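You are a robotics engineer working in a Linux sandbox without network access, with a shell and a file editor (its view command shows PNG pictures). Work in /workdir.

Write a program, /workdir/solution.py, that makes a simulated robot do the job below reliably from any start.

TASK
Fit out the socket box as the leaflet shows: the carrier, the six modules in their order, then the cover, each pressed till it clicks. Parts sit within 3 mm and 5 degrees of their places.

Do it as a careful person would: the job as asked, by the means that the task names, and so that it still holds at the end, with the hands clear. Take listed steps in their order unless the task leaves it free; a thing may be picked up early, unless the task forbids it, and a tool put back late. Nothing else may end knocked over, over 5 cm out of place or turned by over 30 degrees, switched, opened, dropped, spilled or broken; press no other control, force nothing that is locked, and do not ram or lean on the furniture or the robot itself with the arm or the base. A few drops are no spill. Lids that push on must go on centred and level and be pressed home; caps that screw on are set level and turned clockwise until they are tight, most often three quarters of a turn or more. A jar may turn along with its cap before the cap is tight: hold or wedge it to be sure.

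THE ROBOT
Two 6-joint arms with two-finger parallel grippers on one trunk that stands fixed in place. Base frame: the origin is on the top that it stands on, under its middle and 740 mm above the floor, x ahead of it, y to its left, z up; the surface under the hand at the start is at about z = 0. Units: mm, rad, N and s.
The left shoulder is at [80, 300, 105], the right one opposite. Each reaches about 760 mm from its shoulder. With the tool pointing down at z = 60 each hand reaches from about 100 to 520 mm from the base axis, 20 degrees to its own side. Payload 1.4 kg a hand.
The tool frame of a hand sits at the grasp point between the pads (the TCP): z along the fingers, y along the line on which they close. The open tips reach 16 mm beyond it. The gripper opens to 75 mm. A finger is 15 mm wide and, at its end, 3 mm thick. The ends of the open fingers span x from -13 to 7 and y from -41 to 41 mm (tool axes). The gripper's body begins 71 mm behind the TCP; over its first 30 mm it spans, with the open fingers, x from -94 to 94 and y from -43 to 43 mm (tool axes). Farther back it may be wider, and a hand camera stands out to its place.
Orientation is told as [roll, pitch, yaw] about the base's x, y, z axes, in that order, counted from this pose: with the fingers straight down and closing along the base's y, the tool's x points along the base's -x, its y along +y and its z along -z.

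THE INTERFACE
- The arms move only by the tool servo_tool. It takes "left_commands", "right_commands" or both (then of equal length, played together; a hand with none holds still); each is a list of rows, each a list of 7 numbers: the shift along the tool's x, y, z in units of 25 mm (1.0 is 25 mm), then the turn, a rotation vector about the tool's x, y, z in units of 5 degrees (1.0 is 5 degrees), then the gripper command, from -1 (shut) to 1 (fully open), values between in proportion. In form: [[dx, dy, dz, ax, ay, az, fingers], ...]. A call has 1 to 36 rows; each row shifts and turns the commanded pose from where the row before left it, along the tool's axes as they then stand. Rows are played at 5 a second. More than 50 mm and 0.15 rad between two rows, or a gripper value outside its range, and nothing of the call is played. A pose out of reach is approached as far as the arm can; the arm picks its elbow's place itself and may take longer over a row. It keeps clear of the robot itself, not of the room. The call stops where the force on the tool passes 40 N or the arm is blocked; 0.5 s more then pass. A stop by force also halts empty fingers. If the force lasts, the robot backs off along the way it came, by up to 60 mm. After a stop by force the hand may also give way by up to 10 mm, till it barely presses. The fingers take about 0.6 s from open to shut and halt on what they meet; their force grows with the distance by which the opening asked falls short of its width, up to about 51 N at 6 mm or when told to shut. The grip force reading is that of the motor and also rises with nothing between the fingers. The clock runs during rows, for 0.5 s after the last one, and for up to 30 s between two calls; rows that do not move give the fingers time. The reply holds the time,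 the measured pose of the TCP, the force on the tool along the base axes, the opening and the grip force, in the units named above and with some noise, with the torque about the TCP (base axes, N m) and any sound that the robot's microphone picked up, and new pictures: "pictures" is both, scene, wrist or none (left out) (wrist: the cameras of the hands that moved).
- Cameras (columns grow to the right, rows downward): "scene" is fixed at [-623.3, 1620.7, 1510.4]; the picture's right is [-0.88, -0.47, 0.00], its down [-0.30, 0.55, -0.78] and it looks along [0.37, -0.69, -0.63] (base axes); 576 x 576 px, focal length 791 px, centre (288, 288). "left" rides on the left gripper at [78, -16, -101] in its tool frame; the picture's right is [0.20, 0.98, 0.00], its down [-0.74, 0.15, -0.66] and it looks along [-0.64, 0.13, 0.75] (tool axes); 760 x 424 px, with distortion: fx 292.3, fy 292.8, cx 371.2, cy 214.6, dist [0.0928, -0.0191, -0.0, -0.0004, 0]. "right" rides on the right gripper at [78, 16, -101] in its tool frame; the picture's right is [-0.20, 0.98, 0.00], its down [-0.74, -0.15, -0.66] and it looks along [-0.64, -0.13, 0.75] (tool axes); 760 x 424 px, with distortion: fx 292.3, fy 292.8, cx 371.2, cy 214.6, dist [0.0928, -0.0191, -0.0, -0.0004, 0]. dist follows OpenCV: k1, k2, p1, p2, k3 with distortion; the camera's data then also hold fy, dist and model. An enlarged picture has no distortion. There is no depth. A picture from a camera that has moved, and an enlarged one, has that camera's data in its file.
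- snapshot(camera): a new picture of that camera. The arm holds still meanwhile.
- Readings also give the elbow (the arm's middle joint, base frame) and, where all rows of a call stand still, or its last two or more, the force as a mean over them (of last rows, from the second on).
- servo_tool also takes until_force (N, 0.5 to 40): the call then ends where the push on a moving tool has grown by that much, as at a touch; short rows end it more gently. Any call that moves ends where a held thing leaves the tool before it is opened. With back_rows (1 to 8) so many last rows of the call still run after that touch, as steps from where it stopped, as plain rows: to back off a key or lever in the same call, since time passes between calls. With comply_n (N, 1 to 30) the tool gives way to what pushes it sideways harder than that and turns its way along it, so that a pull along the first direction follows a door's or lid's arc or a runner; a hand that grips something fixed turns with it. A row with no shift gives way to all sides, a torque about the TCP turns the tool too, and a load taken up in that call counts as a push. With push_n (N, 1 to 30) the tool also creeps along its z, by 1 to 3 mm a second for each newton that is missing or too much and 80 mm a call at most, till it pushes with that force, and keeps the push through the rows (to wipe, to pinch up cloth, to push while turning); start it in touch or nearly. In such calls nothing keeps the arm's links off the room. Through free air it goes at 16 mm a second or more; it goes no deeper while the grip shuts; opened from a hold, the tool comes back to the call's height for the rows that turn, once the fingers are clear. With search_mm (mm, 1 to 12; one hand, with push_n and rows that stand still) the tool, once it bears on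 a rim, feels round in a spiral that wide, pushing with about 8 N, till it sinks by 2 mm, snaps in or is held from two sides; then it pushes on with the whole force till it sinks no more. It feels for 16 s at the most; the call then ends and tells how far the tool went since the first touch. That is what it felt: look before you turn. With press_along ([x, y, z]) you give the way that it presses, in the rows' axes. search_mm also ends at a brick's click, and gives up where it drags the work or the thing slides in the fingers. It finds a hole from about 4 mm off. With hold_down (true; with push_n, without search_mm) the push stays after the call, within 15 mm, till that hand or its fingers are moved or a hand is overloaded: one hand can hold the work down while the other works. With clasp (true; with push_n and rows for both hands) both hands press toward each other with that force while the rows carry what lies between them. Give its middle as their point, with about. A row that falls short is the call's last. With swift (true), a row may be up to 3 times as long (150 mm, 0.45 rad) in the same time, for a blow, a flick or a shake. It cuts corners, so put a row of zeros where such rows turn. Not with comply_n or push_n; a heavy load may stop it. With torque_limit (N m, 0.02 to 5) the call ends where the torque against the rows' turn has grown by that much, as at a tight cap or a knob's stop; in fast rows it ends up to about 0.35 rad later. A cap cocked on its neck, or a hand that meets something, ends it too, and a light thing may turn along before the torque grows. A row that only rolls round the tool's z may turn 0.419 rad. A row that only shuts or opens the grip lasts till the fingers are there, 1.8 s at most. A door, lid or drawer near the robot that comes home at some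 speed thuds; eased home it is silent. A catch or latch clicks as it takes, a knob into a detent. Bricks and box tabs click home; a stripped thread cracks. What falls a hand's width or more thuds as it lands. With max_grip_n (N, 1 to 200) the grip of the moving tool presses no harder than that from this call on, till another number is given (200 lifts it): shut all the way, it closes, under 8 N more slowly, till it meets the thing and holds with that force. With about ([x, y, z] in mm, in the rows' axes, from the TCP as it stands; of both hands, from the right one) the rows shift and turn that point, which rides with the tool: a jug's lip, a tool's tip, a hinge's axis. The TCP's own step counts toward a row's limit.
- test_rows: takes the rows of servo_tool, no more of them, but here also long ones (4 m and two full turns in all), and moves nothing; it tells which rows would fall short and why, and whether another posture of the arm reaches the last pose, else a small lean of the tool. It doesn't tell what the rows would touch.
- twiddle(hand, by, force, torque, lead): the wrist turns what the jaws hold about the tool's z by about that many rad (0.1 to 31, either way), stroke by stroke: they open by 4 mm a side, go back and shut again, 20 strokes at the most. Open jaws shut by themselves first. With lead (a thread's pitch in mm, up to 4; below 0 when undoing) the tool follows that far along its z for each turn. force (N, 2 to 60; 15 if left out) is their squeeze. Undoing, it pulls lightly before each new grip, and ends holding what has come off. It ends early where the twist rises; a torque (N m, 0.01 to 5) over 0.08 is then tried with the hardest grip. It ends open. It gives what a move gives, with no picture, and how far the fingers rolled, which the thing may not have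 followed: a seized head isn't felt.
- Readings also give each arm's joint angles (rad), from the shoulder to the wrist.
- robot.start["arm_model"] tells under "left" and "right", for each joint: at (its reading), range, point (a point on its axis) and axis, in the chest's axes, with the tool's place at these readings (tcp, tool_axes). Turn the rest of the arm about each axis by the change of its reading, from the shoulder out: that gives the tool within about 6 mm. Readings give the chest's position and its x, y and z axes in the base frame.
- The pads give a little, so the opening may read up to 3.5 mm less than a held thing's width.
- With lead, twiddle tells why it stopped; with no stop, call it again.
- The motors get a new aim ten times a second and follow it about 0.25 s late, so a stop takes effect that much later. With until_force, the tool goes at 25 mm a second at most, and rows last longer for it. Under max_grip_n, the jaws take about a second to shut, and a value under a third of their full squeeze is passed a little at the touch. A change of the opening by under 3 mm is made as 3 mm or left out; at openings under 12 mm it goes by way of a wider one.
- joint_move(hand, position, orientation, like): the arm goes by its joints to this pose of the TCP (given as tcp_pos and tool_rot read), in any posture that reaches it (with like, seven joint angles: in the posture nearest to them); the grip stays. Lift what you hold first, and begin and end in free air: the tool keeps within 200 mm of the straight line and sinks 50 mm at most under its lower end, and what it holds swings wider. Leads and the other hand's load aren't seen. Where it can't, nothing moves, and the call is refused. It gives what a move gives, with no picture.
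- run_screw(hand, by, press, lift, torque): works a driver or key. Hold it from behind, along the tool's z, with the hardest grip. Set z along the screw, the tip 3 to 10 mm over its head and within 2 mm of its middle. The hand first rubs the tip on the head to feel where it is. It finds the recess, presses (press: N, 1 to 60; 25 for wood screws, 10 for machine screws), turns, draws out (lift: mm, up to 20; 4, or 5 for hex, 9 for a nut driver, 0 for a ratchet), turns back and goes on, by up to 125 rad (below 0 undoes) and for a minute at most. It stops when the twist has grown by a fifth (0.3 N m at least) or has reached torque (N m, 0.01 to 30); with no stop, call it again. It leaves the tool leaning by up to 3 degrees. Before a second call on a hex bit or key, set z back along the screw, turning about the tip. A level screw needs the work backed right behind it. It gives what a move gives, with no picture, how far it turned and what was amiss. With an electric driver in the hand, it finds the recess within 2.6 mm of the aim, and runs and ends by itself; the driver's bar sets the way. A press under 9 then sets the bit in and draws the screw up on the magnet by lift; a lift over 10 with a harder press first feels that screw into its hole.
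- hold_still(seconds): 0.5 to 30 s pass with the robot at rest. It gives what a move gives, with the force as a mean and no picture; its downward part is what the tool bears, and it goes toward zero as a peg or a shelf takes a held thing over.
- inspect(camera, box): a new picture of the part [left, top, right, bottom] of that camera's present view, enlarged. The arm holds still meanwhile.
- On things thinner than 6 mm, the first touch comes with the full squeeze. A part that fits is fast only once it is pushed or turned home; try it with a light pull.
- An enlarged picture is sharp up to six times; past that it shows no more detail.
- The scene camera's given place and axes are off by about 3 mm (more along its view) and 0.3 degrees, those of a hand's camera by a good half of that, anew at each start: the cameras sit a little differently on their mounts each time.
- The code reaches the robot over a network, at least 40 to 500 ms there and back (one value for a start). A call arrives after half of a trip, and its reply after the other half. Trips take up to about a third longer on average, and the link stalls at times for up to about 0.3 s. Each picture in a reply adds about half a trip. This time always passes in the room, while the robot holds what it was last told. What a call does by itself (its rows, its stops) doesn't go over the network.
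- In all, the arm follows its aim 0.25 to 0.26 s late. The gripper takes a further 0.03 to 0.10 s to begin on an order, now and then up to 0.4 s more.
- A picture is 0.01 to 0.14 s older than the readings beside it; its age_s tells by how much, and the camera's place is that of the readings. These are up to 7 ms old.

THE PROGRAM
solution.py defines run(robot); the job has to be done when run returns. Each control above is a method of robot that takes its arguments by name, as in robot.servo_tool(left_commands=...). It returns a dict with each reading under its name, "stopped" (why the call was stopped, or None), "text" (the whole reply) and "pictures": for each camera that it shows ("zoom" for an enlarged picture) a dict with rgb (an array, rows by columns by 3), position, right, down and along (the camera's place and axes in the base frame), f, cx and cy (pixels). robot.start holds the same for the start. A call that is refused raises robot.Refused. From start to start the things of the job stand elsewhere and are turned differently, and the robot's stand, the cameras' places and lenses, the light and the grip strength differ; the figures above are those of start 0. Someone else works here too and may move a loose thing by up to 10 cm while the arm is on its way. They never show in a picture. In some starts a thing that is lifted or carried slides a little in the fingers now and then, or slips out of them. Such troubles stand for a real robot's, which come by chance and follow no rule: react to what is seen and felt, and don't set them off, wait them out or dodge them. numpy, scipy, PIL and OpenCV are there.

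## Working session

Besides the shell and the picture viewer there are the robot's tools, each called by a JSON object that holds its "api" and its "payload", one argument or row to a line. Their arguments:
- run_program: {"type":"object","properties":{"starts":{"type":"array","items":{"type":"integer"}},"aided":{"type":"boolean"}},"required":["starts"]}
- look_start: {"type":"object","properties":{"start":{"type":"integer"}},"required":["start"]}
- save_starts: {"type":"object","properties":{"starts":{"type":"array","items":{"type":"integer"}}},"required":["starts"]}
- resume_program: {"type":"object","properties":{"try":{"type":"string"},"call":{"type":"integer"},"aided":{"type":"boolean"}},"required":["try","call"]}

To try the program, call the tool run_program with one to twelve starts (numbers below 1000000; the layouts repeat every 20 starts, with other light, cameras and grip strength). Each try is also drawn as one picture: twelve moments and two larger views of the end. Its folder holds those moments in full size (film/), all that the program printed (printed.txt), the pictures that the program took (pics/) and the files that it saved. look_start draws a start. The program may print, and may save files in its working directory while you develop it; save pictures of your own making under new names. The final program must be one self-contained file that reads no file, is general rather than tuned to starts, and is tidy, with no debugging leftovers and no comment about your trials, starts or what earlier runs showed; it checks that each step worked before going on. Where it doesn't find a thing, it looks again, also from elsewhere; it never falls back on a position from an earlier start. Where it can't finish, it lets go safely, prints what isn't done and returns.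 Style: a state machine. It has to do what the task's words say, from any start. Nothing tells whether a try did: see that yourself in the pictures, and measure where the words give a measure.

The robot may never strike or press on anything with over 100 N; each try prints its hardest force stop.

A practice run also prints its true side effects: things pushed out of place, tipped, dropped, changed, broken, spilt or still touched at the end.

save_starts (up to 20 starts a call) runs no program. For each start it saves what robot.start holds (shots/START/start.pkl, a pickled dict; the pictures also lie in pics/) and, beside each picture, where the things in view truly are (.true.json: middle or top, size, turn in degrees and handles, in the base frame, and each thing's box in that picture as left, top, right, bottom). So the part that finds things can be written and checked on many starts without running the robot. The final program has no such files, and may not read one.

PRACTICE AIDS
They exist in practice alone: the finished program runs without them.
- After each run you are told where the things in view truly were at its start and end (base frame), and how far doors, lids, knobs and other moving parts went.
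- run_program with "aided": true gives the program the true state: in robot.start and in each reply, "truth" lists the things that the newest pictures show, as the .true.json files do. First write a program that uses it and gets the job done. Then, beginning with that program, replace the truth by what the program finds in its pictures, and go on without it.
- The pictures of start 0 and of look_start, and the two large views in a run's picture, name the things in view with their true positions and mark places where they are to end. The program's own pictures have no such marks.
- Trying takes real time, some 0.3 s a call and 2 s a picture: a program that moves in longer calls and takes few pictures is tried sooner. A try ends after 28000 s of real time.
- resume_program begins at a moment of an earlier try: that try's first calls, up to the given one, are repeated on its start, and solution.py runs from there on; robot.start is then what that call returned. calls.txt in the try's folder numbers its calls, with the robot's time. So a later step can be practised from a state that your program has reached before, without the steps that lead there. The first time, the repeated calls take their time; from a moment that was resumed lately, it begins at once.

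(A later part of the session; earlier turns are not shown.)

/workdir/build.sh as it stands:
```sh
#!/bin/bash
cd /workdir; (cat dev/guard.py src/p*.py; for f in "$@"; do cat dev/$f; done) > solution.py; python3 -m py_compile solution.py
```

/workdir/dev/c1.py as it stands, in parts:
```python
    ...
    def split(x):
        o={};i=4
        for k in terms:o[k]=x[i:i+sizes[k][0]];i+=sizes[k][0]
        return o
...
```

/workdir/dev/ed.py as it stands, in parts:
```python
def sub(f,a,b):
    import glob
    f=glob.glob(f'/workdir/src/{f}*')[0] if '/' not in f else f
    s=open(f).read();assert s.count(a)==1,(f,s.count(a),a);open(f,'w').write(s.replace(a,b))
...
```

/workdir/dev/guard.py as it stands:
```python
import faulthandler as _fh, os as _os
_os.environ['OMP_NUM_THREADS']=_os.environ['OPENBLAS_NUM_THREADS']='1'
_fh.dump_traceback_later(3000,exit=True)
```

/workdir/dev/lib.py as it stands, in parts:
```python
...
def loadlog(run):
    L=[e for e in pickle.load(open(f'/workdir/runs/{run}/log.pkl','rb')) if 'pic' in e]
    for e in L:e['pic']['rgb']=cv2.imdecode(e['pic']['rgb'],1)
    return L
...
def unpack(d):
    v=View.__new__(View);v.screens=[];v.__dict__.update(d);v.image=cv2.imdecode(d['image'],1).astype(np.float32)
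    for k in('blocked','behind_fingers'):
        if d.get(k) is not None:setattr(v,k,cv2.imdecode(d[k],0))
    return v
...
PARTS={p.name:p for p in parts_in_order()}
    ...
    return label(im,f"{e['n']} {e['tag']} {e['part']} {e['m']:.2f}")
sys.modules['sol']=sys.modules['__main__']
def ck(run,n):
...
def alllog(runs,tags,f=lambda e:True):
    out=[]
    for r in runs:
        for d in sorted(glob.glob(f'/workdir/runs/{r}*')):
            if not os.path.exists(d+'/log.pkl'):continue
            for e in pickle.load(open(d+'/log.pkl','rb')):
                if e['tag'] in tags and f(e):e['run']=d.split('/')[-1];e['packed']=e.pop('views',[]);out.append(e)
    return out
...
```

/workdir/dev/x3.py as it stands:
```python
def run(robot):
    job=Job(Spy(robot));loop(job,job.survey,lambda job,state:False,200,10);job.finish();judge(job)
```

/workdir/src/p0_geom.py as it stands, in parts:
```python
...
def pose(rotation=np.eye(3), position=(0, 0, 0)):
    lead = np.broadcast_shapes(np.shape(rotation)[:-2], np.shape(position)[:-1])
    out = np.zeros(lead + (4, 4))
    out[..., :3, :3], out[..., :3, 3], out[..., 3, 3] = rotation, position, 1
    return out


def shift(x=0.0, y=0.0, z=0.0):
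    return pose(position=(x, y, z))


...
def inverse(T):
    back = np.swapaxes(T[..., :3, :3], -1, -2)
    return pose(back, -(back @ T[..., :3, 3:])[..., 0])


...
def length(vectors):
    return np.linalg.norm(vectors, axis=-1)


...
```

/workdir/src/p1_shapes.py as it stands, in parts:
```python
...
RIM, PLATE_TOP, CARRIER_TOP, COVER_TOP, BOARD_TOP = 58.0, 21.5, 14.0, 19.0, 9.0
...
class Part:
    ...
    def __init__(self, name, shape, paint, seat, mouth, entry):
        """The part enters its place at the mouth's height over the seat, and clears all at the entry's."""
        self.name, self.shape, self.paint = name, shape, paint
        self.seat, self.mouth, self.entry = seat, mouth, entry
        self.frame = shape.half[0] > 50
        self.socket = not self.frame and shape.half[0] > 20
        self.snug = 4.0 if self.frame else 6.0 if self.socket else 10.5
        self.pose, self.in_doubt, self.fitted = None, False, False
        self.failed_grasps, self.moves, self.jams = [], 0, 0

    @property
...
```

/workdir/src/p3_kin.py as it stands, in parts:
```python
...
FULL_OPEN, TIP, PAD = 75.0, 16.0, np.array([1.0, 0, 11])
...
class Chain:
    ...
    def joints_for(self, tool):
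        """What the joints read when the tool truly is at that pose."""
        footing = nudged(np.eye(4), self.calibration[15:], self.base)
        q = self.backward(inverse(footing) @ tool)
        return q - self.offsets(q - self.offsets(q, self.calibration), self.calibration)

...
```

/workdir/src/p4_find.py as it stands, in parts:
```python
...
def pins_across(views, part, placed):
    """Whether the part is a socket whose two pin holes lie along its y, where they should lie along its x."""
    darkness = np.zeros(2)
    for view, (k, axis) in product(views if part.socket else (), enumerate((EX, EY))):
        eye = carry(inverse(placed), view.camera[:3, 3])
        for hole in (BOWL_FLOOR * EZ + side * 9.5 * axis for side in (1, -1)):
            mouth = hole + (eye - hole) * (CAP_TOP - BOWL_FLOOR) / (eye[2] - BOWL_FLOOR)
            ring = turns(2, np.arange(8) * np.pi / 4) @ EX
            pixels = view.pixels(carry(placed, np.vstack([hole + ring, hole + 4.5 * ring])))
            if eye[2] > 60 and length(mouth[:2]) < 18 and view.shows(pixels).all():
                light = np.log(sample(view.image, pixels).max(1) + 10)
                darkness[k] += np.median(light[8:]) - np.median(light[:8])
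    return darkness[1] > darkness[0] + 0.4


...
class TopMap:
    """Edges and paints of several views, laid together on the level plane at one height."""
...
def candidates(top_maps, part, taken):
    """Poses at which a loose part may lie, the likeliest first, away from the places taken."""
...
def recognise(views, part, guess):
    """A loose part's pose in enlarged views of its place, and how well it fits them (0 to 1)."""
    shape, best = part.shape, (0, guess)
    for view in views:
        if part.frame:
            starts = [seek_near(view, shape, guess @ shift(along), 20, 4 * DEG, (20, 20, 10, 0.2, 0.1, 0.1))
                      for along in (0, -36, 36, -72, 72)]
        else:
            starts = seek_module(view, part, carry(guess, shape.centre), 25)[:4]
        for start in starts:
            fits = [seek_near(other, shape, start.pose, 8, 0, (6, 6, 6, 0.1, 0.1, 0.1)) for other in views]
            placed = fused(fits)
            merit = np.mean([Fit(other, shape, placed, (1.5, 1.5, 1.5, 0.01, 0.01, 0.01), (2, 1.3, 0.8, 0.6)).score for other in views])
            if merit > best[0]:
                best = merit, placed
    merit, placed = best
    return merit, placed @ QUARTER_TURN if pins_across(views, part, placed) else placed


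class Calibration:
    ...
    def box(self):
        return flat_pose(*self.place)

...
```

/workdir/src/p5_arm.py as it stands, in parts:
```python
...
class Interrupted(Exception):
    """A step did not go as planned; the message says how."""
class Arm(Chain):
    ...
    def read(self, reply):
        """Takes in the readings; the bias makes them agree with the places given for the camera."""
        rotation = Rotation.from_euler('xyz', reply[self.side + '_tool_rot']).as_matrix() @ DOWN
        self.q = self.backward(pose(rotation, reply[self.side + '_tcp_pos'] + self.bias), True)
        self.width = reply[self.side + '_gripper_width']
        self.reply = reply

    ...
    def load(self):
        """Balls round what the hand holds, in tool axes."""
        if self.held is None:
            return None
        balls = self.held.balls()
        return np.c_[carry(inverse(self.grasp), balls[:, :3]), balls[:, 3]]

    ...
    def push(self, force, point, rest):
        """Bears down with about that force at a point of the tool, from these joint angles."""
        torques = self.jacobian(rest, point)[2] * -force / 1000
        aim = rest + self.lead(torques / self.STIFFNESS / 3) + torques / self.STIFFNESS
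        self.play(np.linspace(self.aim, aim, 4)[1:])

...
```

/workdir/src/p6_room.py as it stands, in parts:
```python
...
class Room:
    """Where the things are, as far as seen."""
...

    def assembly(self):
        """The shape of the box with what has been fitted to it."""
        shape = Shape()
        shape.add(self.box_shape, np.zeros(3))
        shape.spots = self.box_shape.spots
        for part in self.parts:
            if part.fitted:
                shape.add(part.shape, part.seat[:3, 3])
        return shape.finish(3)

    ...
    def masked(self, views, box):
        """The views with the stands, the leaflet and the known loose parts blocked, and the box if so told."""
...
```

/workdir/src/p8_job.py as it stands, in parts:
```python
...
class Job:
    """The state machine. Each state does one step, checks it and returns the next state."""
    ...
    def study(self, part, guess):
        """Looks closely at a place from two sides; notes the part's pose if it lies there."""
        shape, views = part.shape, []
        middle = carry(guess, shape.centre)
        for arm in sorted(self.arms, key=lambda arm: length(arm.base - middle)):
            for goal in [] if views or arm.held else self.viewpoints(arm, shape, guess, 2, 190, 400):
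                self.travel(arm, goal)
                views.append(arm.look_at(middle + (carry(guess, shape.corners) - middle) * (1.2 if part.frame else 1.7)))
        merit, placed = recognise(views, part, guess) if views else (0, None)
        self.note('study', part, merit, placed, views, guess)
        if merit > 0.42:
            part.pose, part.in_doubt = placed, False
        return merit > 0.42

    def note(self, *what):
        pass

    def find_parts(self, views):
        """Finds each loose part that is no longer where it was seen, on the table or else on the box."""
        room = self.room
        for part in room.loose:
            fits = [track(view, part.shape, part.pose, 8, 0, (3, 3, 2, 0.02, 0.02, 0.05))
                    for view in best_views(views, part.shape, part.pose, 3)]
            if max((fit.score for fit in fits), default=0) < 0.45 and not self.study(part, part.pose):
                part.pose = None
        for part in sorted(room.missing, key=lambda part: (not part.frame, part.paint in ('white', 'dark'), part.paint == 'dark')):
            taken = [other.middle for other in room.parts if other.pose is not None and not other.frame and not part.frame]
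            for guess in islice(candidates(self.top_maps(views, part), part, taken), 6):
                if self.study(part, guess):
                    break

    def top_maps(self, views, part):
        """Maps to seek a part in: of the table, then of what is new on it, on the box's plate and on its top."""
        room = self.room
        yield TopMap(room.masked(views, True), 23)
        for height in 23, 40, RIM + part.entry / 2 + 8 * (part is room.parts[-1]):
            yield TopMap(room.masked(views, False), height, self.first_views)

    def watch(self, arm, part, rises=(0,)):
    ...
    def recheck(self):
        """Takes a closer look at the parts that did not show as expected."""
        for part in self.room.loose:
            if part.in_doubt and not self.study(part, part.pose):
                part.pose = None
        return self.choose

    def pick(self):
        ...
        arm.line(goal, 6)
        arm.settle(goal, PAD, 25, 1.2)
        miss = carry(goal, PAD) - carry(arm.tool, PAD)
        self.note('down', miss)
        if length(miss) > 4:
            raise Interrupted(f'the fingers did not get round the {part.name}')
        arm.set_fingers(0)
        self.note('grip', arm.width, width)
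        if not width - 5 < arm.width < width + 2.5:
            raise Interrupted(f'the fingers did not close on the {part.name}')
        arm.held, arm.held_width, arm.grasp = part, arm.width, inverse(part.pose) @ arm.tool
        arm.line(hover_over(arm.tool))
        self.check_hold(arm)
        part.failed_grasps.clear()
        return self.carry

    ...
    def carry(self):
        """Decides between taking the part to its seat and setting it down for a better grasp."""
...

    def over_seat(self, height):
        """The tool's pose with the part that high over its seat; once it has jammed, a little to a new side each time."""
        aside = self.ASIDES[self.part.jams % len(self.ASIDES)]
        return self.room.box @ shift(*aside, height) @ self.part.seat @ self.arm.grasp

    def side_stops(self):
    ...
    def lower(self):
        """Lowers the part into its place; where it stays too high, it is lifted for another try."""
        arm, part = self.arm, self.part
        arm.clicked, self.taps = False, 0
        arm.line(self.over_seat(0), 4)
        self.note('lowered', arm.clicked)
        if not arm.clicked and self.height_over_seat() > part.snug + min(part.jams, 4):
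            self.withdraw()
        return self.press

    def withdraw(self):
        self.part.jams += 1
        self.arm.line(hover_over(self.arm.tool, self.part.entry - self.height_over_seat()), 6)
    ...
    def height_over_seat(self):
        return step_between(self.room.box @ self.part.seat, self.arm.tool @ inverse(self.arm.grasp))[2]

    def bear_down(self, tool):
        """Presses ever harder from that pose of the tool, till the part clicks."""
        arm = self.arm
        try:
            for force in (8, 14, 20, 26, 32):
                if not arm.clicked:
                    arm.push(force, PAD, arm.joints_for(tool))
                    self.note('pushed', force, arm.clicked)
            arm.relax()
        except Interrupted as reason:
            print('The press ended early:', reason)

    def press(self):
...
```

```bash
cd /workdir; cat > dev/t_study.py <<'E'
exec(open('/workdir/dev/lib.py').read())
L=alllog(['02[0-9]'],['study'],lambda e:e['P'] is not None)
real=[];ph=[]
for e in L:
    p=PARTS[e['part']];t=e['truth'].get(p.name.split()[0])
    if not t:continue
    c=carry(e['P'],p.shape.centre);err=length(c-t['centre']);loc=carry(inverse(e['box']),c)
    (real if err<12 else ph).append((round(e['m'],2),e['run'],e['n'],p.name[:5],loc.round().tolist(),round(err)))
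print(len(real),len(ph));print(np.percentile([r[0] for r in real],[0,1,5,10,50,90]))
for r in sorted(real)[:22]:print(r)
print()
for r in sorted(ph)[::-1][:32]:print(r)
E
python3 dev/t_study.py
```

```text
464 261
[0.27 0.3  0.37 0.55 0.72 0.78]
(np.float64(0.27), '023_start22', 1743, 'cover', [84.0, 271.0, 19.0], 7)
(np.float64(0.27), '023_start22', 2127, 'cover', [82.0, 271.0, 7.0], 10)
(np.float64(0.28), '023_start22', 1959, 'cover', [82.0, 272.0, 6.0], 11)
(np.float64(0.29), '023_start23', 362, 'carri', [2.0, 68.0, 14.0], 9)
(np.float64(0.3), '023_start23', 455, 'carri', [0.0, 67.0, 19.0], 6)
(np.float64(0.3), '023_start23', 1984, 'carri', [-1.0, 72.0, 19.0], 5)
(np.float64(0.31), '023_start22', 1841, 'cover', [82.0, 275.0, 5.0], 11)
(np.float64(0.31), '023_start23', 184, 'carri', [-2.0, 74.0, 32.0], 10)
(np.float64(0.31), '023_start23', 1728, 'carri', [1.0, 73.0, 22.0], 2)
(np.float64(0.31), '023_start23', 1895, 'carri', [-1.0, 73.0, 20.0], 4)
(np.float64(0.32), '023_start23', 1882, 'carri', [1.0, 66.0, 14.0], 10)
(np.float64(0.33), '023_start22', 1613, 'cover', [84.0, 272.0, 7.0], 10)
(np.float64(0.33), '023_start22', 1887, 'cover', [84.0, 274.0, 12.0], 5)
(np.float64(0.33), '023_start23', 472, 'carri', [1.0, 69.0, 14.0], 9)
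(np.float64(0.33), '023_start23', 1369, 'carri', [-3.0, 76.0, 32.0], 10)
(np.float64(0.34), '023_start22', 880, 'cover', [23.0, 114.0, 8.0], 2)
(np.float64(0.34), '023_start22', 1654, 'cover', [81.0, 273.0, 10.0], 7)
(np.float64(0.34), '023_start23', 180, 'carri', [-0.0, 70.0, 12.0], 11)
(np.float64(0.34), '023_start23', 378, 'carri', [0.0, 72.0, 18.0], 5)
(np.float64(0.35), '023_start23', 1537, 'carri', [-2.0, 78.0, 32.0], 12)
(np.float64(0.36), '023_start23', 1269, 'carri', [-0.0, 71.0, 18.0], 5)
(np.float64(0.37), '023_start23', 557, 'carri', [-2.0, 69.0, 14.0], 10)

(np.float64(0.64), '027_start57', 224, 'black', [31.0, 1.0, 52.0], 199)
(np.float64(0.58), '027_start57', 240, 'black', [23.0, 0.0, 64.0], 209)
(np.float64(0.57), '027_start57', 220, 'black', [11.0, -2.0, 52.0], 218)
(np.float64(0.55), '027_start57', 244, 'black', [28.0, -6.0, 78.0], 207)
(np.float64(0.52), '027_start57', 216, 'black', [31.0, 1.0, 49.0], 198)
(np.float64(0.51), '027_start57', 130, 'black', [53.0, 13.0, 28.0], 176)
(np.float64(0.49), '027_start57', 281, 'black', [15.0, -10.0, 83.0], 221)
(np.float64(0.49), '027_start57', 212, 'black', [32.0, 6.0, 45.0], 197)
(np.float64(0.48), '027_start52', 238, 'white', [-61.0, 1.0, 52.0], 330)
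(np.float64(0.47), '027_start52', 228, 'white', [-71.0, -4.0, 50.0], 332)
(np.float64(0.46), '022_start33', 141, 'carri', [-227.0, -273.0, 18.0], 49)
(np.float64(0.45), '027_start52', 243, 'white', [-67.0, 1.0, 61.0], 329)
(np.float64(0.45), '027_start52', 232, 'white', [-69.0, 0.0, 55.0], 329)
(np.float64(0.45), '023_start22', 1835, 'cover', [83.0, 274.0, 0.0], 16)
(np.float64(0.45), '023_start20', 227, 'white', [0.0, 2.0, 58.0], 70)
(np.float64(0.42), '027_start52', 125, 'white', [-74.0, -1.0, 54.0], 329)
(np.float64(0.42), '022_start33', 133, 'carri', [-228.0, -273.0, 18.0], 50)
(np.float64(0.41), '023_start20', 271, 'white', [-34.0, -4.0, 41.0], 48)
(np.float64(0.39), '027_start57', 124, 'black', [-68.0, -3.0, 47.0], 296)
(np.float64(0.39), '027_start52', 250, 'white', [-62.0, 3.0, 56.0], 327)
(np.float64(0.39), '023_start23', 1532, 'carri', [1.0, 81.0, 37.0], 17)
(np.float64(0.39), '023_start23', 266, 'carri', [-2.0, 63.0, 11.0], 15)
(np.float64(0.39), '023_start21', 307, 'white', [-73.0, -4.0, 63.0], 133)
(np.float64(0.39), '023_start21', 215, 'white', [80.0, 0.0, 42.0], 161)
(np.float64(0.38), '023_start20', 275, 'white', [-46.0, 11.0, 53.0], 31)
(np.float64(0.37), '023_start23', 902, 'carri', [1.0, 24.0, 39.0], 49)
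(np.float64(0.36), '027_start54', 116, 'yello', [-72.0, -1.0, 81.0], 452)
(np.float64(0.36), '024_start47', 110, 'red s', [142.0, -288.0, 30.0], 68)
(np.float64(0.36), '023_start23', 1889, 'carri', [-1.0, 2.0, 59.0], 78)
(np.float64(0.36), '023_start23', 1616, 'carri', [-0.0, 63.0, 12.0], 14)
(np.float64(0.36), '023_start23', 825, 'carri', [-2.0, 68.0, 4.0], 19)
(np.float64(0.36), '023_start23', 733, 'carri', [-50.0, 78.0, 33.0], 51)
```

```bash
cd /workdir; cat > dev/t_cand.py <<'E'
exec(open('/workdir/dev/lib.py').read())
def surveys(runs):
    for r in runs:
        for d in sorted(glob.glob(f'/workdir/runs/{r}*')):
            if not os.path.exists(d+'/log.pkl'):continue
            run=d.split('/')[-1]
            for e in pickle.load(open(d+'/log.pkl','rb')):
                if e['tag']=='survey':
                    e['views']=[unpack(v) for v in e['views']];yield run,e
if __name__=='__main__':
  for run,e in surveys(sys.argv[1:]):
    room=Room([None,None]);room.box=e['box'];room.leaflet=e['leaflet'];out=[]
    job=Job.__new__(Job);job.room=room;job.first_views=None
    for part in sorted(room.parts,key=lambda part: (not part.frame, part.paint in ('white', 'dark'), part.paint == 'dark')):
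        t=e['truth'][part.name.split()[0]];taken=[o.middle for o in room.parts if o.pose is not None and not o.frame and not part.frame]
        rank=-1
        for k,g in enumerate(islice(candidates([next(job.top_maps(e['views'],part))],part,taken),6)):
            if length(carry(g,part.shape.centre)-t['centre'])<25:rank=k;break
        P=e['parts'][room.parts.index(part)]
        if P is None or length(carry(P,part.shape.centre)-t['centre'])>15:P=pose(position=np.array(t['centre'])-part.shape.centre)
        part.pose=P;out.append(rank)
    print(run,out,flush=True)
E
(python3 dev/t_cand.py 024 > /tmp/a.txt &  python3 dev/t_cand.py 027 > /tmp/b.txt; wait); cat /tmp/a.txt /tmp/b.txt
```

```text
Traceback (most recent call last):
  File "/workdir/dev/t_cand.py", line 17, in <module>
    for k,g in enumerate(islice(candidates([next(job.top_maps(e['views'],part))],part,taken),6)):
                                            ~~~~^^^^^^^^^^^^^^^^^^^^^^^^^^^^^^^
  File "/workdir/src/p8_job.py", line 171, in top_maps
    yield TopMap(room.masked(views, True), 23)
                 ~~~~~~~~~~~^^^^^^^^^^^^^
  File "/workdir/src/p6_room.py", line 91, in masked
    view.block([hull for part in self.loose for hull in part.shape.hulls(part.pose)], 1)
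                                 ^^^^^^^^^^
  File "/workdir/src/p6_room.py", line 19, in loose
    held = [arm.held for arm in self.arms]
            ^^^^^^^^
AttributeError: 'NoneType' object has no attribute 'held'
Traceback (most recent call last):
  File "/workdir/dev/t_cand.py", line 17, in <module>
    for k,g in enumerate(islice(candidates([next(job.top_maps(e['views'],part))],part,taken),6)):
                                            ~~~~^^^^^^^^^^^^^^^^^^^^^^^^^^^^^^^
  File "/workdir/src/p8_job.py", line 171, in top_maps
    yield TopMap(room.masked(views, True), 23)
                 ~~~~~~~~~~~^^^^^^^^^^^^^
  File "/workdir/src/p6_room.py", line 91, in masked
    view.block([hull for part in self.loose for hull in part.shape.hulls(part.pose)], 1)
                                 ^^^^^^^^^^
  File "/workdir/src/p6_room.py", line 19, in loose
    held = [arm.held for arm in self.arms]
            ^^^^^^^^
AttributeError: 'NoneType' object has no attribute 'held'
```

```bash
cd /workdir; sed -i 's/room=Room(\[None,None\]);/room=Room([]);/' dev/t_cand.py; (python3 dev/t_cand.py 024 > /tmp/a.txt &  python3 dev/t_cand.py 027 > /tmp/b.txt; wait); cat /tmp/a.txt /tmp/b.txt
```

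```text
024_start38 [0, 0, 0, 0, 0, 0, 0, 0]
024_start40 [0, 0, 0, 0, 0, 0, 0, 0]
024_start41 [0, 0, 0, 0, 0, 0, 0, 0]
024_start42 [0, 0, 0, 0, 0, 0, 0, 0]
024_start43 [0, 0, 0, 0, 0, 0, -1, 0]
024_start44 [0, 0, 0, 0, 0, 0, 0, 1]
024_start45 [0, 0, 0, 0, 0, 0, 0, 0]
024_start46 [0, 0, 0, 0, 0, 0, 0, 0]
024_start47 [0, 0, 0, 0, 0, -1, 0, 0]
024_start48 [0, 0, 0, 0, 0, 0, 0, 0]
024_start49 [0, 0, 0, 0, 0, 0, 0, 0]
024_start50 [0, 0, 0, 0, 0, 0, 0, 0]
027_start38 [0, 0, 0, 0, 0, 0, 0, 0]
027_start42 [0, 0, 0, 0, 0, 0, 0, 0]
027_start47 [0, 0, 0, 0, 0, 0, 0, 0]
027_start49 [0, 0, 0, 0, 0, 0, 0, 0]
027_start51 [0, 0, 0, 0, 0, 0, 0, 0]
027_start52 [0, 0, 0, 0, 0, 0, 2, 0]
027_start53 [0, 0, 0, 0, 0, 0, 0, 0]
027_start54 [0, 0, -1, 0, 0, 0, 0, 0]
027_start55 [0, 0, 0, 0, 0, 0, 0, 0]
027_start56 [0, 0, 0, 0, 0, 0, 0, 0]
027_start57 [0, 0, 0, 0, 0, 0, 0, 3]
027_start59 [0, 2, 0, 0, 0, 0, 0, 0]
```

```bash
cd /workdir; cat > /tmp/e.py <<'E'
exec(open('/workdir/dev/ed.py').read())
sub('p1',"""        self.pose, self.in_doubt, self.fitted = None, False, False
        self.failed_grasps, self.moves, self.jams = [], 0, 0
""","""        self.pose, self.in_doubt, self.lifted, self.fitted = None, False, False, False
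        self.failed_grasps, self.shunned, self.doubts, self.moves, self.jams, self.pin_evidence = [], [], 0, 0, 0, 0
""")
sub('p4','''    """Whether the part is a socket whose two pin holes lie along its y, where they should lie along its x."""
''','''    """Whether, by these and the earlier looks, a socket's pin holes lie along its y, where they should lie along its x."""
''')
sub('p4','''    return darkness[1] > darkness[0] + 0.4
''','''    evidence = min(part.pin_evidence, 1.5) + darkness[0] - darkness[1]
    part.pin_evidence = -evidence if evidence < -0.3 else evidence
    return evidence < -0.3
''')
sub('p4','''    merit, placed = best
''','''    (merit, placed), part.pin_evidence = best, 0
''')
sub('p6','''    def assembly(self):''','''    def over_box(self, part, placed):
        return (np.abs(carry(inverse(self.box) @ placed, part.shape.centre)[:2]) < (110, 35)).all()

    def assembly(self):''')
sub('p8','''        if merit > 0.42:
            part.pose, part.in_doubt = placed, False
        return merit > 0.42
''','''        found = merit > 0.42 and (not self.room.over_box(part, placed) or part.lifted and merit > 0.5)
        if found:
            part.pose, part.in_doubt = placed, False
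        return found
''')
sub('p8','''            for guess in islice(candidates(self.top_maps(views, part), part, taken), 6):
                if self.study(part, guess):
                    break

    def top_maps(self, views, part):
        """Maps to seek a part in: of the table, then of what is new on it, on the box's plate and on its top."""
        room = self.room
        yield TopMap(room.masked(views, True), 23)
        for height in 23, 40, RIM + part.entry / 2 + 8 * (part is room.parts[-1]):
            yield TopMap(room.masked(views, False), height, self.first_views)
''','''            guesses = candidates(self.top_maps(views, part), part, taken + part.shunned)
            for guess in islice((guess for guess in guesses if part.lifted or not room.over_box(part, guess)), 6):
                if self.study(part, guess):
                    break
            part.shunned = []

    def top_maps(self, views, part):
        """Maps to seek a part in: of the table, of what is new on it and, if it may have fallen there, on the box."""
        room = self.room
        yield TopMap(room.masked(views, True), 23)
        heights = (23, 40, RIM + part.entry / 2 + 8 * (part is room.parts[-1]))
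        for height in heights[:3 if part.lifted else 1 if self.first_views else 0]:
            yield TopMap(room.masked(views, False), height, self.first_views)
''')
sub('p8','''        """Takes a closer look at the parts that did not show as expected."""
        for part in self.room.loose:
            if part.in_doubt and not self.study(part, part.pose):
                part.pose = None
''','''        """Takes a closer look at the parts that did not show as expected; one that keeps doing so is sought elsewhere."""
        for part in self.room.loose:
            if part.in_doubt:
                part.doubts += 1
                if part.doubts % 4 == 0:
                    part.shunned = [part.middle]
                if part.shunned or not self.study(part, part.pose):
                    part.pose = None
''')
sub('p8','''        if not width - 5 < arm.width < width + 2.5:
            raise Interrupted(f'the fingers did not close on the {part.name}')
''','''        if not width - 5 < arm.width < width + 2.5:
            part.in_doubt = True
            raise Interrupted(f'the fingers did not close on the {part.name}')
        part.lifted, part.doubts = True, 0
''')
sub('p8','''    def over_seat(self, height):
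        """The tool's pose with the part that high over its seat; once it has jammed, a little to a new side each time."""
        aside = self.ASIDES[self.part.jams % len(self.ASIDES)]
        return self.room.box @ shift(*aside, height) @ self.part.seat @ self.arm.grasp
''','''    def over_seat(self, height, along=0.0):
        """The tool's pose with the part that high over its seat; once it has jammed, a little to a new side each time."""
        part = self.part
        x, y = self.ASIDES[part.jams % len(self.ASIDES)]
        return self.room.box @ shift(x + along + part.berth, y, height) @ part.seat @ self.arm.grasp
''')
sub('p1','''        self.snug = 4.0 if self.frame else 6.0 if self.socket else 10.5
''','''        self.snug = 4.0 if self.frame else 6.0 if self.socket else 10.5
        self.berth = 0.0 if self.frame or paint == 'white' else 0.6
''')
sub('p1','''        """The part enters its place at the mouth's height over the seat, and clears all at the entry's."""
''','''        """The part enters its place at the mouth's height over the seat, and clears all at the entry's.

        It sinks to the snug height without force. A module gives the one before it a berth.
        """
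''')
sub('p8','''        """Lowers the part into its place; where it stays too high, it is lifted for another try."""
''','''        """Lowers the part into its place, easing it off its neighbour's cap; if it stays too high, lifts it again."""
''')
sub('p8','''        self.note('lowered', arm.clicked)
        if not arm.clicked and self.height_over_seat() > part.snug + min(part.jams, 4):
''','''        self.note('lowered', arm.clicked)
        for along in 2.0, 4.0:
            if not arm.clicked and part.snug < self.height_over_seat() < part.mouth - 6:
                arm.push(8, PAD, arm.joints_for(self.over_seat(0, along)))
                self.note('pushed', 'eased', along, arm.clicked)
        if not arm.clicked and self.height_over_seat() > part.snug + min(part.jams, 4):
''')
sub('p8','''            print('The press ended early:', reason)
''','''            if not arm.clicked:
                print(f'The press ended early: {reason}.')
''')
E
python3 /tmp/e.py; cat dev/ed.py; grep -n "tilt_of" src/*.py; cat src/p3*.py | sed -n 1,215p
```

```text
def sub(f,a,b):
    import glob
    f=glob.glob(f'/workdir/src/{f}*')[0] if '/' not in f else f
    s=open(f).read();assert s.count(a)==1,(f,s.count(a),a);open(f,'w').write(s.replace(a,b))
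def span(f,a,z,b):
    import glob
    f=glob.glob(f'/workdir/src/{f}*')[0] if '/' not in f else f
    s=open(f).read();assert s.count(a)==1,(f,s.count(a),a);i=s.index(a);j=s.index(z,i+1) if z else len(s);open(f,'w').write(s[:i]+b+s[j:])
src/p0_geom.py:95:def tilt_of(T):
# ---------------------------------------------------------------- the arms' geometry

# Joint angles here count from the pose with the upper arm upright and the rest pointing
# ahead, about z, y, y, y, z and x, and are alike for both arms.
SHOULDER, UPPER_ARM = np.array([20.0, 0, 105]), np.array([0, 0, 264.0])
FOREARM, WRIST = np.array([245.0, 0, 60]), np.array([74.0, 0, 0])
FLANGE = pose([[0, 0, 1], [0, 1, 0], [-1, 0, 0]], (166.3, 0, -44))
CAMERA = pose(turns(1, -41.05 * DEG) @ turns(2, 90 * DEG), (79.3, 0, -101.05))
JOINT_LOW = np.array([-2.58, -1.536, -1.16, -1.536, -1.4, -2.059])
JOINT_HIGH = np.array([2.58, 2.059, 1.484, 1.536, 1.4, 2.059])
FULL_OPEN, TIP, PAD = 75.0, 16.0, np.array([1.0, 0, 11])

# How far off an arm may be: its joints' zeros, their sag, the camera's mount, the arm's foot.
ARM_SPREADS = np.r_[0.015, 0.015, 0.015, 0.05, 0.05, 0.05, [0.005] * 3, [1.5] * 3, [0.003] * 3, [20] * 3, 0.01, 0.01, 0.001]

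# Balls (x, z, radius) that fill a finger, and balls (x, y, z, radius) round the rest of the hand.
FINGER_BALLS = np.array([(5.5, 14.5, 1.5), (-3.5, 14.5, 1.5), (4, 4, 3), (-6, 4, 3), (-14, 4, 3),
                         (3, -8, 5), (-12, -8, 5), (-25, -8, 5), (0, -24, 10), (-18, -24, 10),
                         (-35, -24, 10), (-2, -45, 14), (-28, -45, 14), (-54, -45, 14), (-84, -60, 13)])
HAND_BALLS = np.array([(-82, 30, -74, 17), (-82, -30, -74, 17), (0, 30, -72, 17), (0, -30, -72, 17),
                       (-80, 0, -92, 21), (-44, 0, -95, 36), (-44, 0, -130, 36), (-44, 0, -166, 48),
                       (20, 10, -115, 14), (50, 13, -115, 14), (84, 17, -108, 21)], float)


def finger_hulls(width):
    """The corners of the two fingers, in tool axes."""
    outline = [(7, 16, 3), (-5, 16, 3), (8, -12, 8), (-34, -12, 8), (9, -45, 21), (9, -76, 21), (-94, -58, 21)]
    return [np.array([(x, side * (width / 2 + depth), z) for x, z, thick in outline for depth in (0, thick)])
            for side in (1, -1)]


def body_hull():
    return (-42, 0, -86) + CORNERS * (52, 44, 15)


def to_segment(points, a, b):
    """Distances of points (n, k, 3) from the segments a to b (n, 3)."""
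    way, offsets = (b - a)[:, None], points - a[:, None]
    share = np.clip((offsets * way).sum(-1) / (way * way).sum(-1), 0, 1)
    return length(offsets - share[..., None] * way)


class Obstacles:
    """Blocks, each a pose and its half sizes, and a floor below which all is solid."""

    def __init__(self, blocks, floor):
        self.blocks, self.floor = blocks, floor

    def gaps(self, points):
        """How far each point of each set lies from the floor or a block near it."""
        points = points.astype(np.float32)
        gaps, low, high = points[..., 2] - self.floor, points.min(1) - 90, points.max(1) + 90
        for placed, half in self.blocks:
            reach = np.abs(placed[:3, :3]) @ half
            near = ((placed[:3, 3] + reach > low) & (placed[:3, 3] - reach < high)).all(1)
            out = np.abs(carry(inverse(placed).astype(np.float32), points[near])) - np.float32(half)
            x, y, z = out[..., 0], out[..., 1], out[..., 2]
            outside = np.sqrt(np.maximum(x, 0) ** 2 + np.maximum(y, 0) ** 2 + np.maximum(z, 0) ** 2)
            gaps[near] = np.minimum(gaps[near], outside + np.minimum(np.maximum(np.maximum(x, y), z), 0))
        return gaps


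class Chain:
    """One arm's kinematics. The joints as read differ from the true ones by the calibration."""

    def __init__(self, side):
        self.side = side
        self.sign = 1 if side == 'left' else -1
        self.base = np.array([60.0, 300.0 * self.sign, 0.0])
        self.calibration = np.zeros(len(ARM_SPREADS))

    def frames(self, q):
        """The shoulder, elbow, wrist pitch and wrist points, the last link's axes and the tool."""
        heading = turns(2, q[..., 0])
        upper, fore, last = (heading @ turns(1, q[..., 1:k].sum(-1)) for k in (2, 3, 4))
        shoulder = self.base + heading @ SHOULDER
        elbow = shoulder + upper @ UPPER_ARM
        pitch = elbow + fore @ FOREARM
        wrist = pitch + last @ WRIST
        tool = pose(last @ turns(2, q[..., 4]) @ turns(0, q[..., 5]), wrist) @ FLANGE
        return shoulder, elbow, pitch, wrist, last, tool

    def forward(self, q):
        return self.frames(q)[-1]

    def backward(self, tool, stretched=False):
        """The joints for a tool pose; where it is out of reach, not a number or else those of the stretched arm."""
        flange = tool @ inverse(FLANGE)
        wrist = flange[..., :3, 3] - self.base
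        heading = np.arctan2(wrist[..., 1], wrist[..., 0])
        M = turns(2, -heading) @ flange[..., :3, :3]
        pitch = np.arctan2(-M[..., 2, 0], M[..., 0, 0])
        pitch = np.where(pitch < -np.pi / 2, pitch + 2 * np.pi, pitch)
        out = length(wrist[..., :2]) - SHOULDER[0] - WRIST[0] * np.cos(pitch)
        up = wrist[..., 2] - SHOULDER[2] + WRIST[0] * np.sin(pitch)
        a, b, c = UPPER_ARM[2], length(FOREARM), np.hypot(out, up)
        cosine = (a * a + c * c - b * b) / (2 * a * c)
        upper = np.arctan2(out, up) - np.arccos(np.where(np.abs(cosine) < 1, cosine, 1 if stretched else np.nan))
        fore = np.arctan2(out - a * np.sin(upper), up - a * np.cos(upper)) - np.arctan2(FOREARM[0], FOREARM[2])
        fore = np.where(fore < -np.pi, fore + 2 * np.pi, fore)
        return np.stack([heading, upper, fore - upper, pitch - fore, np.arcsin(np.clip(M[..., 1, 0], -1, 1)),
                         np.arctan2(-M[..., 1, 2], M[..., 1, 1])], -1)

    def offsets(self, q, calibration):
        """True less read joint angles: a fixed part, and a sag that grows with the overhang."""
        shoulder, elbow, pitch, _, _, tool = self.frames(q)
        ahead = turns(2, q[..., 0])[..., 0]
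        hand = carry(tool, np.array([-40.0, 0, -110]))
        levers = [((mass - joint) * ahead).sum(-1) / 250
                  for mass, joint in (((hand + pitch + elbow) / 3, shoulder), ((hand + pitch) / 2, elbow), (hand, pitch))]
        zero = np.zeros(q.shape[:-1])
        return calibration[:6] + np.stack([zero, *(c * v for c, v in zip(calibration[6:9], levers)), zero, zero], -1)

    def tool_at(self, q, calibration=None):
        """Where the tool truly is when the joints read q."""
        calibration = self.calibration if calibration is None else calibration
        footing = nudged(np.eye(4), calibration[15:], self.base)
        return footing @ self.forward(q + self.offsets(q, calibration))

    def joints_for(self, tool):
        """What the joints read when the tool truly is at that pose."""
        footing = nudged(np.eye(4), self.calibration[15:], self.base)
        q = self.backward(inverse(footing) @ tool)
        return q - self.offsets(q - self.offsets(q, self.calibration), self.calibration)

    @staticmethod
    def slack(q):
        """The least angle left to a joint's limit."""
        return np.nan_to_num(np.minimum(q - JOINT_LOW, JOINT_HIGH - q).min(-1), nan=-1)

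    def hand_balls(self, width, load=None):
        x, z, radius = FINGER_BALLS.T
        balls = [np.c_[x, side * (width / 2 + np.minimum(radius, 12)), z, radius] for side in (1, -1)]
        balls.append(HAND_BALLS * (1, -self.sign, 1, 1))
        return np.vstack(balls if load is None else balls + [load])

    def clearance(self, q, obstacles, width, load=None, wary=0.0):
        """The least gap of the arm, the hand and its load to the room and the arm itself.

        The warier, the less a gap counts that lies far from the fingertips.
        """
        shoulder, elbow, pitch, wrist, last, _ = self.frames(q + self.offsets(q, self.calibration))
        hand = self.hand_balls(width, load)
        points = carry(self.tool_at(q), hand[:, :3])
        links = np.stack([wrist + 40 * last[..., 2], pitch, 0.67 * pitch + 0.33 * elbow,
                          0.33 * pitch + 0.67 * elbow, elbow, (elbow + shoulder) / 2], 1)
        gaps = obstacles.gaps(np.concatenate([points, links], 1)) - np.r_[hand[:, 3], 48, 48, 40, 40, 55, 50]
        bulky = np.nonzero((hand[:, 3] > 12) | (np.arange(len(hand)) >= 2 * len(FINGER_BALLS)))[0]
        for a, b, radius in ((shoulder, elbow, 36), (self.base + 0 * shoulder, shoulder, 50)):
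            gaps[:, bulky] = np.minimum(gaps[:, bulky], to_segment(points[:, bulky], a, b) - hand[bulky, 3] - radius)
        camera = 2 * len(FINGER_BALLS) + len(HAND_BALLS) - 1
        gaps[:, camera] = np.minimum(gaps[:, camera], to_segment(points[:, None, camera], elbow, pitch)[:, 0] - 45)
        remote = np.r_[np.minimum(np.hypot(hand[:, 0], hand[:, 2] - TIP) / 150, 1), np.ones(6)]
        return (gaps / (1 + wary * remote)).min(1)

    def jacobian(self, q, point):
        """How a point of the tool shifts, and how the tool turns, with each joint (base axes)."""
        tools = self.tool_at(np.vstack([q, q + 1e-4 * np.eye(6)]))
        spins = turn_of(tools[1:, :3, :3] @ tools[0, :3, :3].T)
        return np.c_[carry(tools[1:], point) - carry(tools[0], point), spins].T / 1e-4

    def between(self, a, b, stride):
        """Joint angles from a to b, so spaced that no part of the hand moves farther than the stride."""
        sweep = carry(self.forward(np.linspace(a, b, 5)), np.array([(0, 0, 30), (100, 0, -100), (-100, 0, -70)]))
        steps = length(np.diff(sweep, axis=0)).max() * 4 / stride
        return np.linspace(a, b, int(steps) + 2)

    def route(self, start, goal, obstacles, width, load, rng):
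        """Joint angles to pass on a clear way from start to goal, or None."""
        ends = self.clearance(np.array([start, goal]), obstacles, width, load)
        tips = self.forward(np.array([start, goal]))[:, :3, 3]

        def shortfall(a, b, wanted):
            path = self.between(a, b, 14)
            away = length(self.forward(path)[:, None, :3, 3] - tips)
            needed = np.minimum(wanted, (ends - 2 + 0.12 * away).min(1))
            return (needed - self.clearance(path, obstacles, width, load)).max()

        def raised(q, amount):
            lift = rng.uniform(0, 1, 3) * amount
            via = q + (0, -lift[0], lift[0] * rng.uniform(-0.5, 1.2) - 0.6 * lift[1], 0.6 * lift[1], 0, 0)
            return np.clip(via + rng.normal(size=6) * 0.25 * lift[2], JOINT_LOW + 0.08, JOINT_HIGH - 0.08)

        def withdrawn(q):
            """Joint angles with the hand raised and drawn toward the arm's foot."""
            tool = self.forward(q)
            way = rng.uniform(20, 120) * EZ + rng.uniform(0, 90) * unit((self.base - tool[:3, 3]) * (1, 1, 0))
            return np.clip(np.nan_to_num(self.backward(pose(position=way) @ tool) - q) + q, JOINT_LOW + 0.08, JOINT_HIGH - 0.08)

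        for wanted, tries in ((25, 40), (15, 60), (7, 150), (4, 300)):
            if shortfall(start, goal, wanted) <= 0:
                return [goal]
            heads, tails = [start], [goal]
            for k in range(tries):
                amount, share = 0.25 + 1.0 * k / tries, rng.uniform(0, 0.6)
                head, tail = ((withdrawn(start), withdrawn(goal)) if k % 2 else
                              (raised(start + share * (goal - start), amount), raised(goal + share * (start - goal), amount)))
                if shortfall(start, head, wanted) <= 0:
                    heads.append(head)
                    for via in tails[:1] + tails[:0:-1][:4]:
                        if shortfall(head, via, wanted) <= 0:
                            return [head, via, goal]
                if shortfall(tail, goal, wanted) <= 0:
                    tails.append(tail)
                    for via in heads[:1] + heads[:0:-1][:4]:
                        if shortfall(via, tail, wanted) <= 0:
                            return [via, tail, goal]
        return None
```

```bash
cd /workdir; ./build.sh hooks.py x3.py
```

```text
(no output)
```

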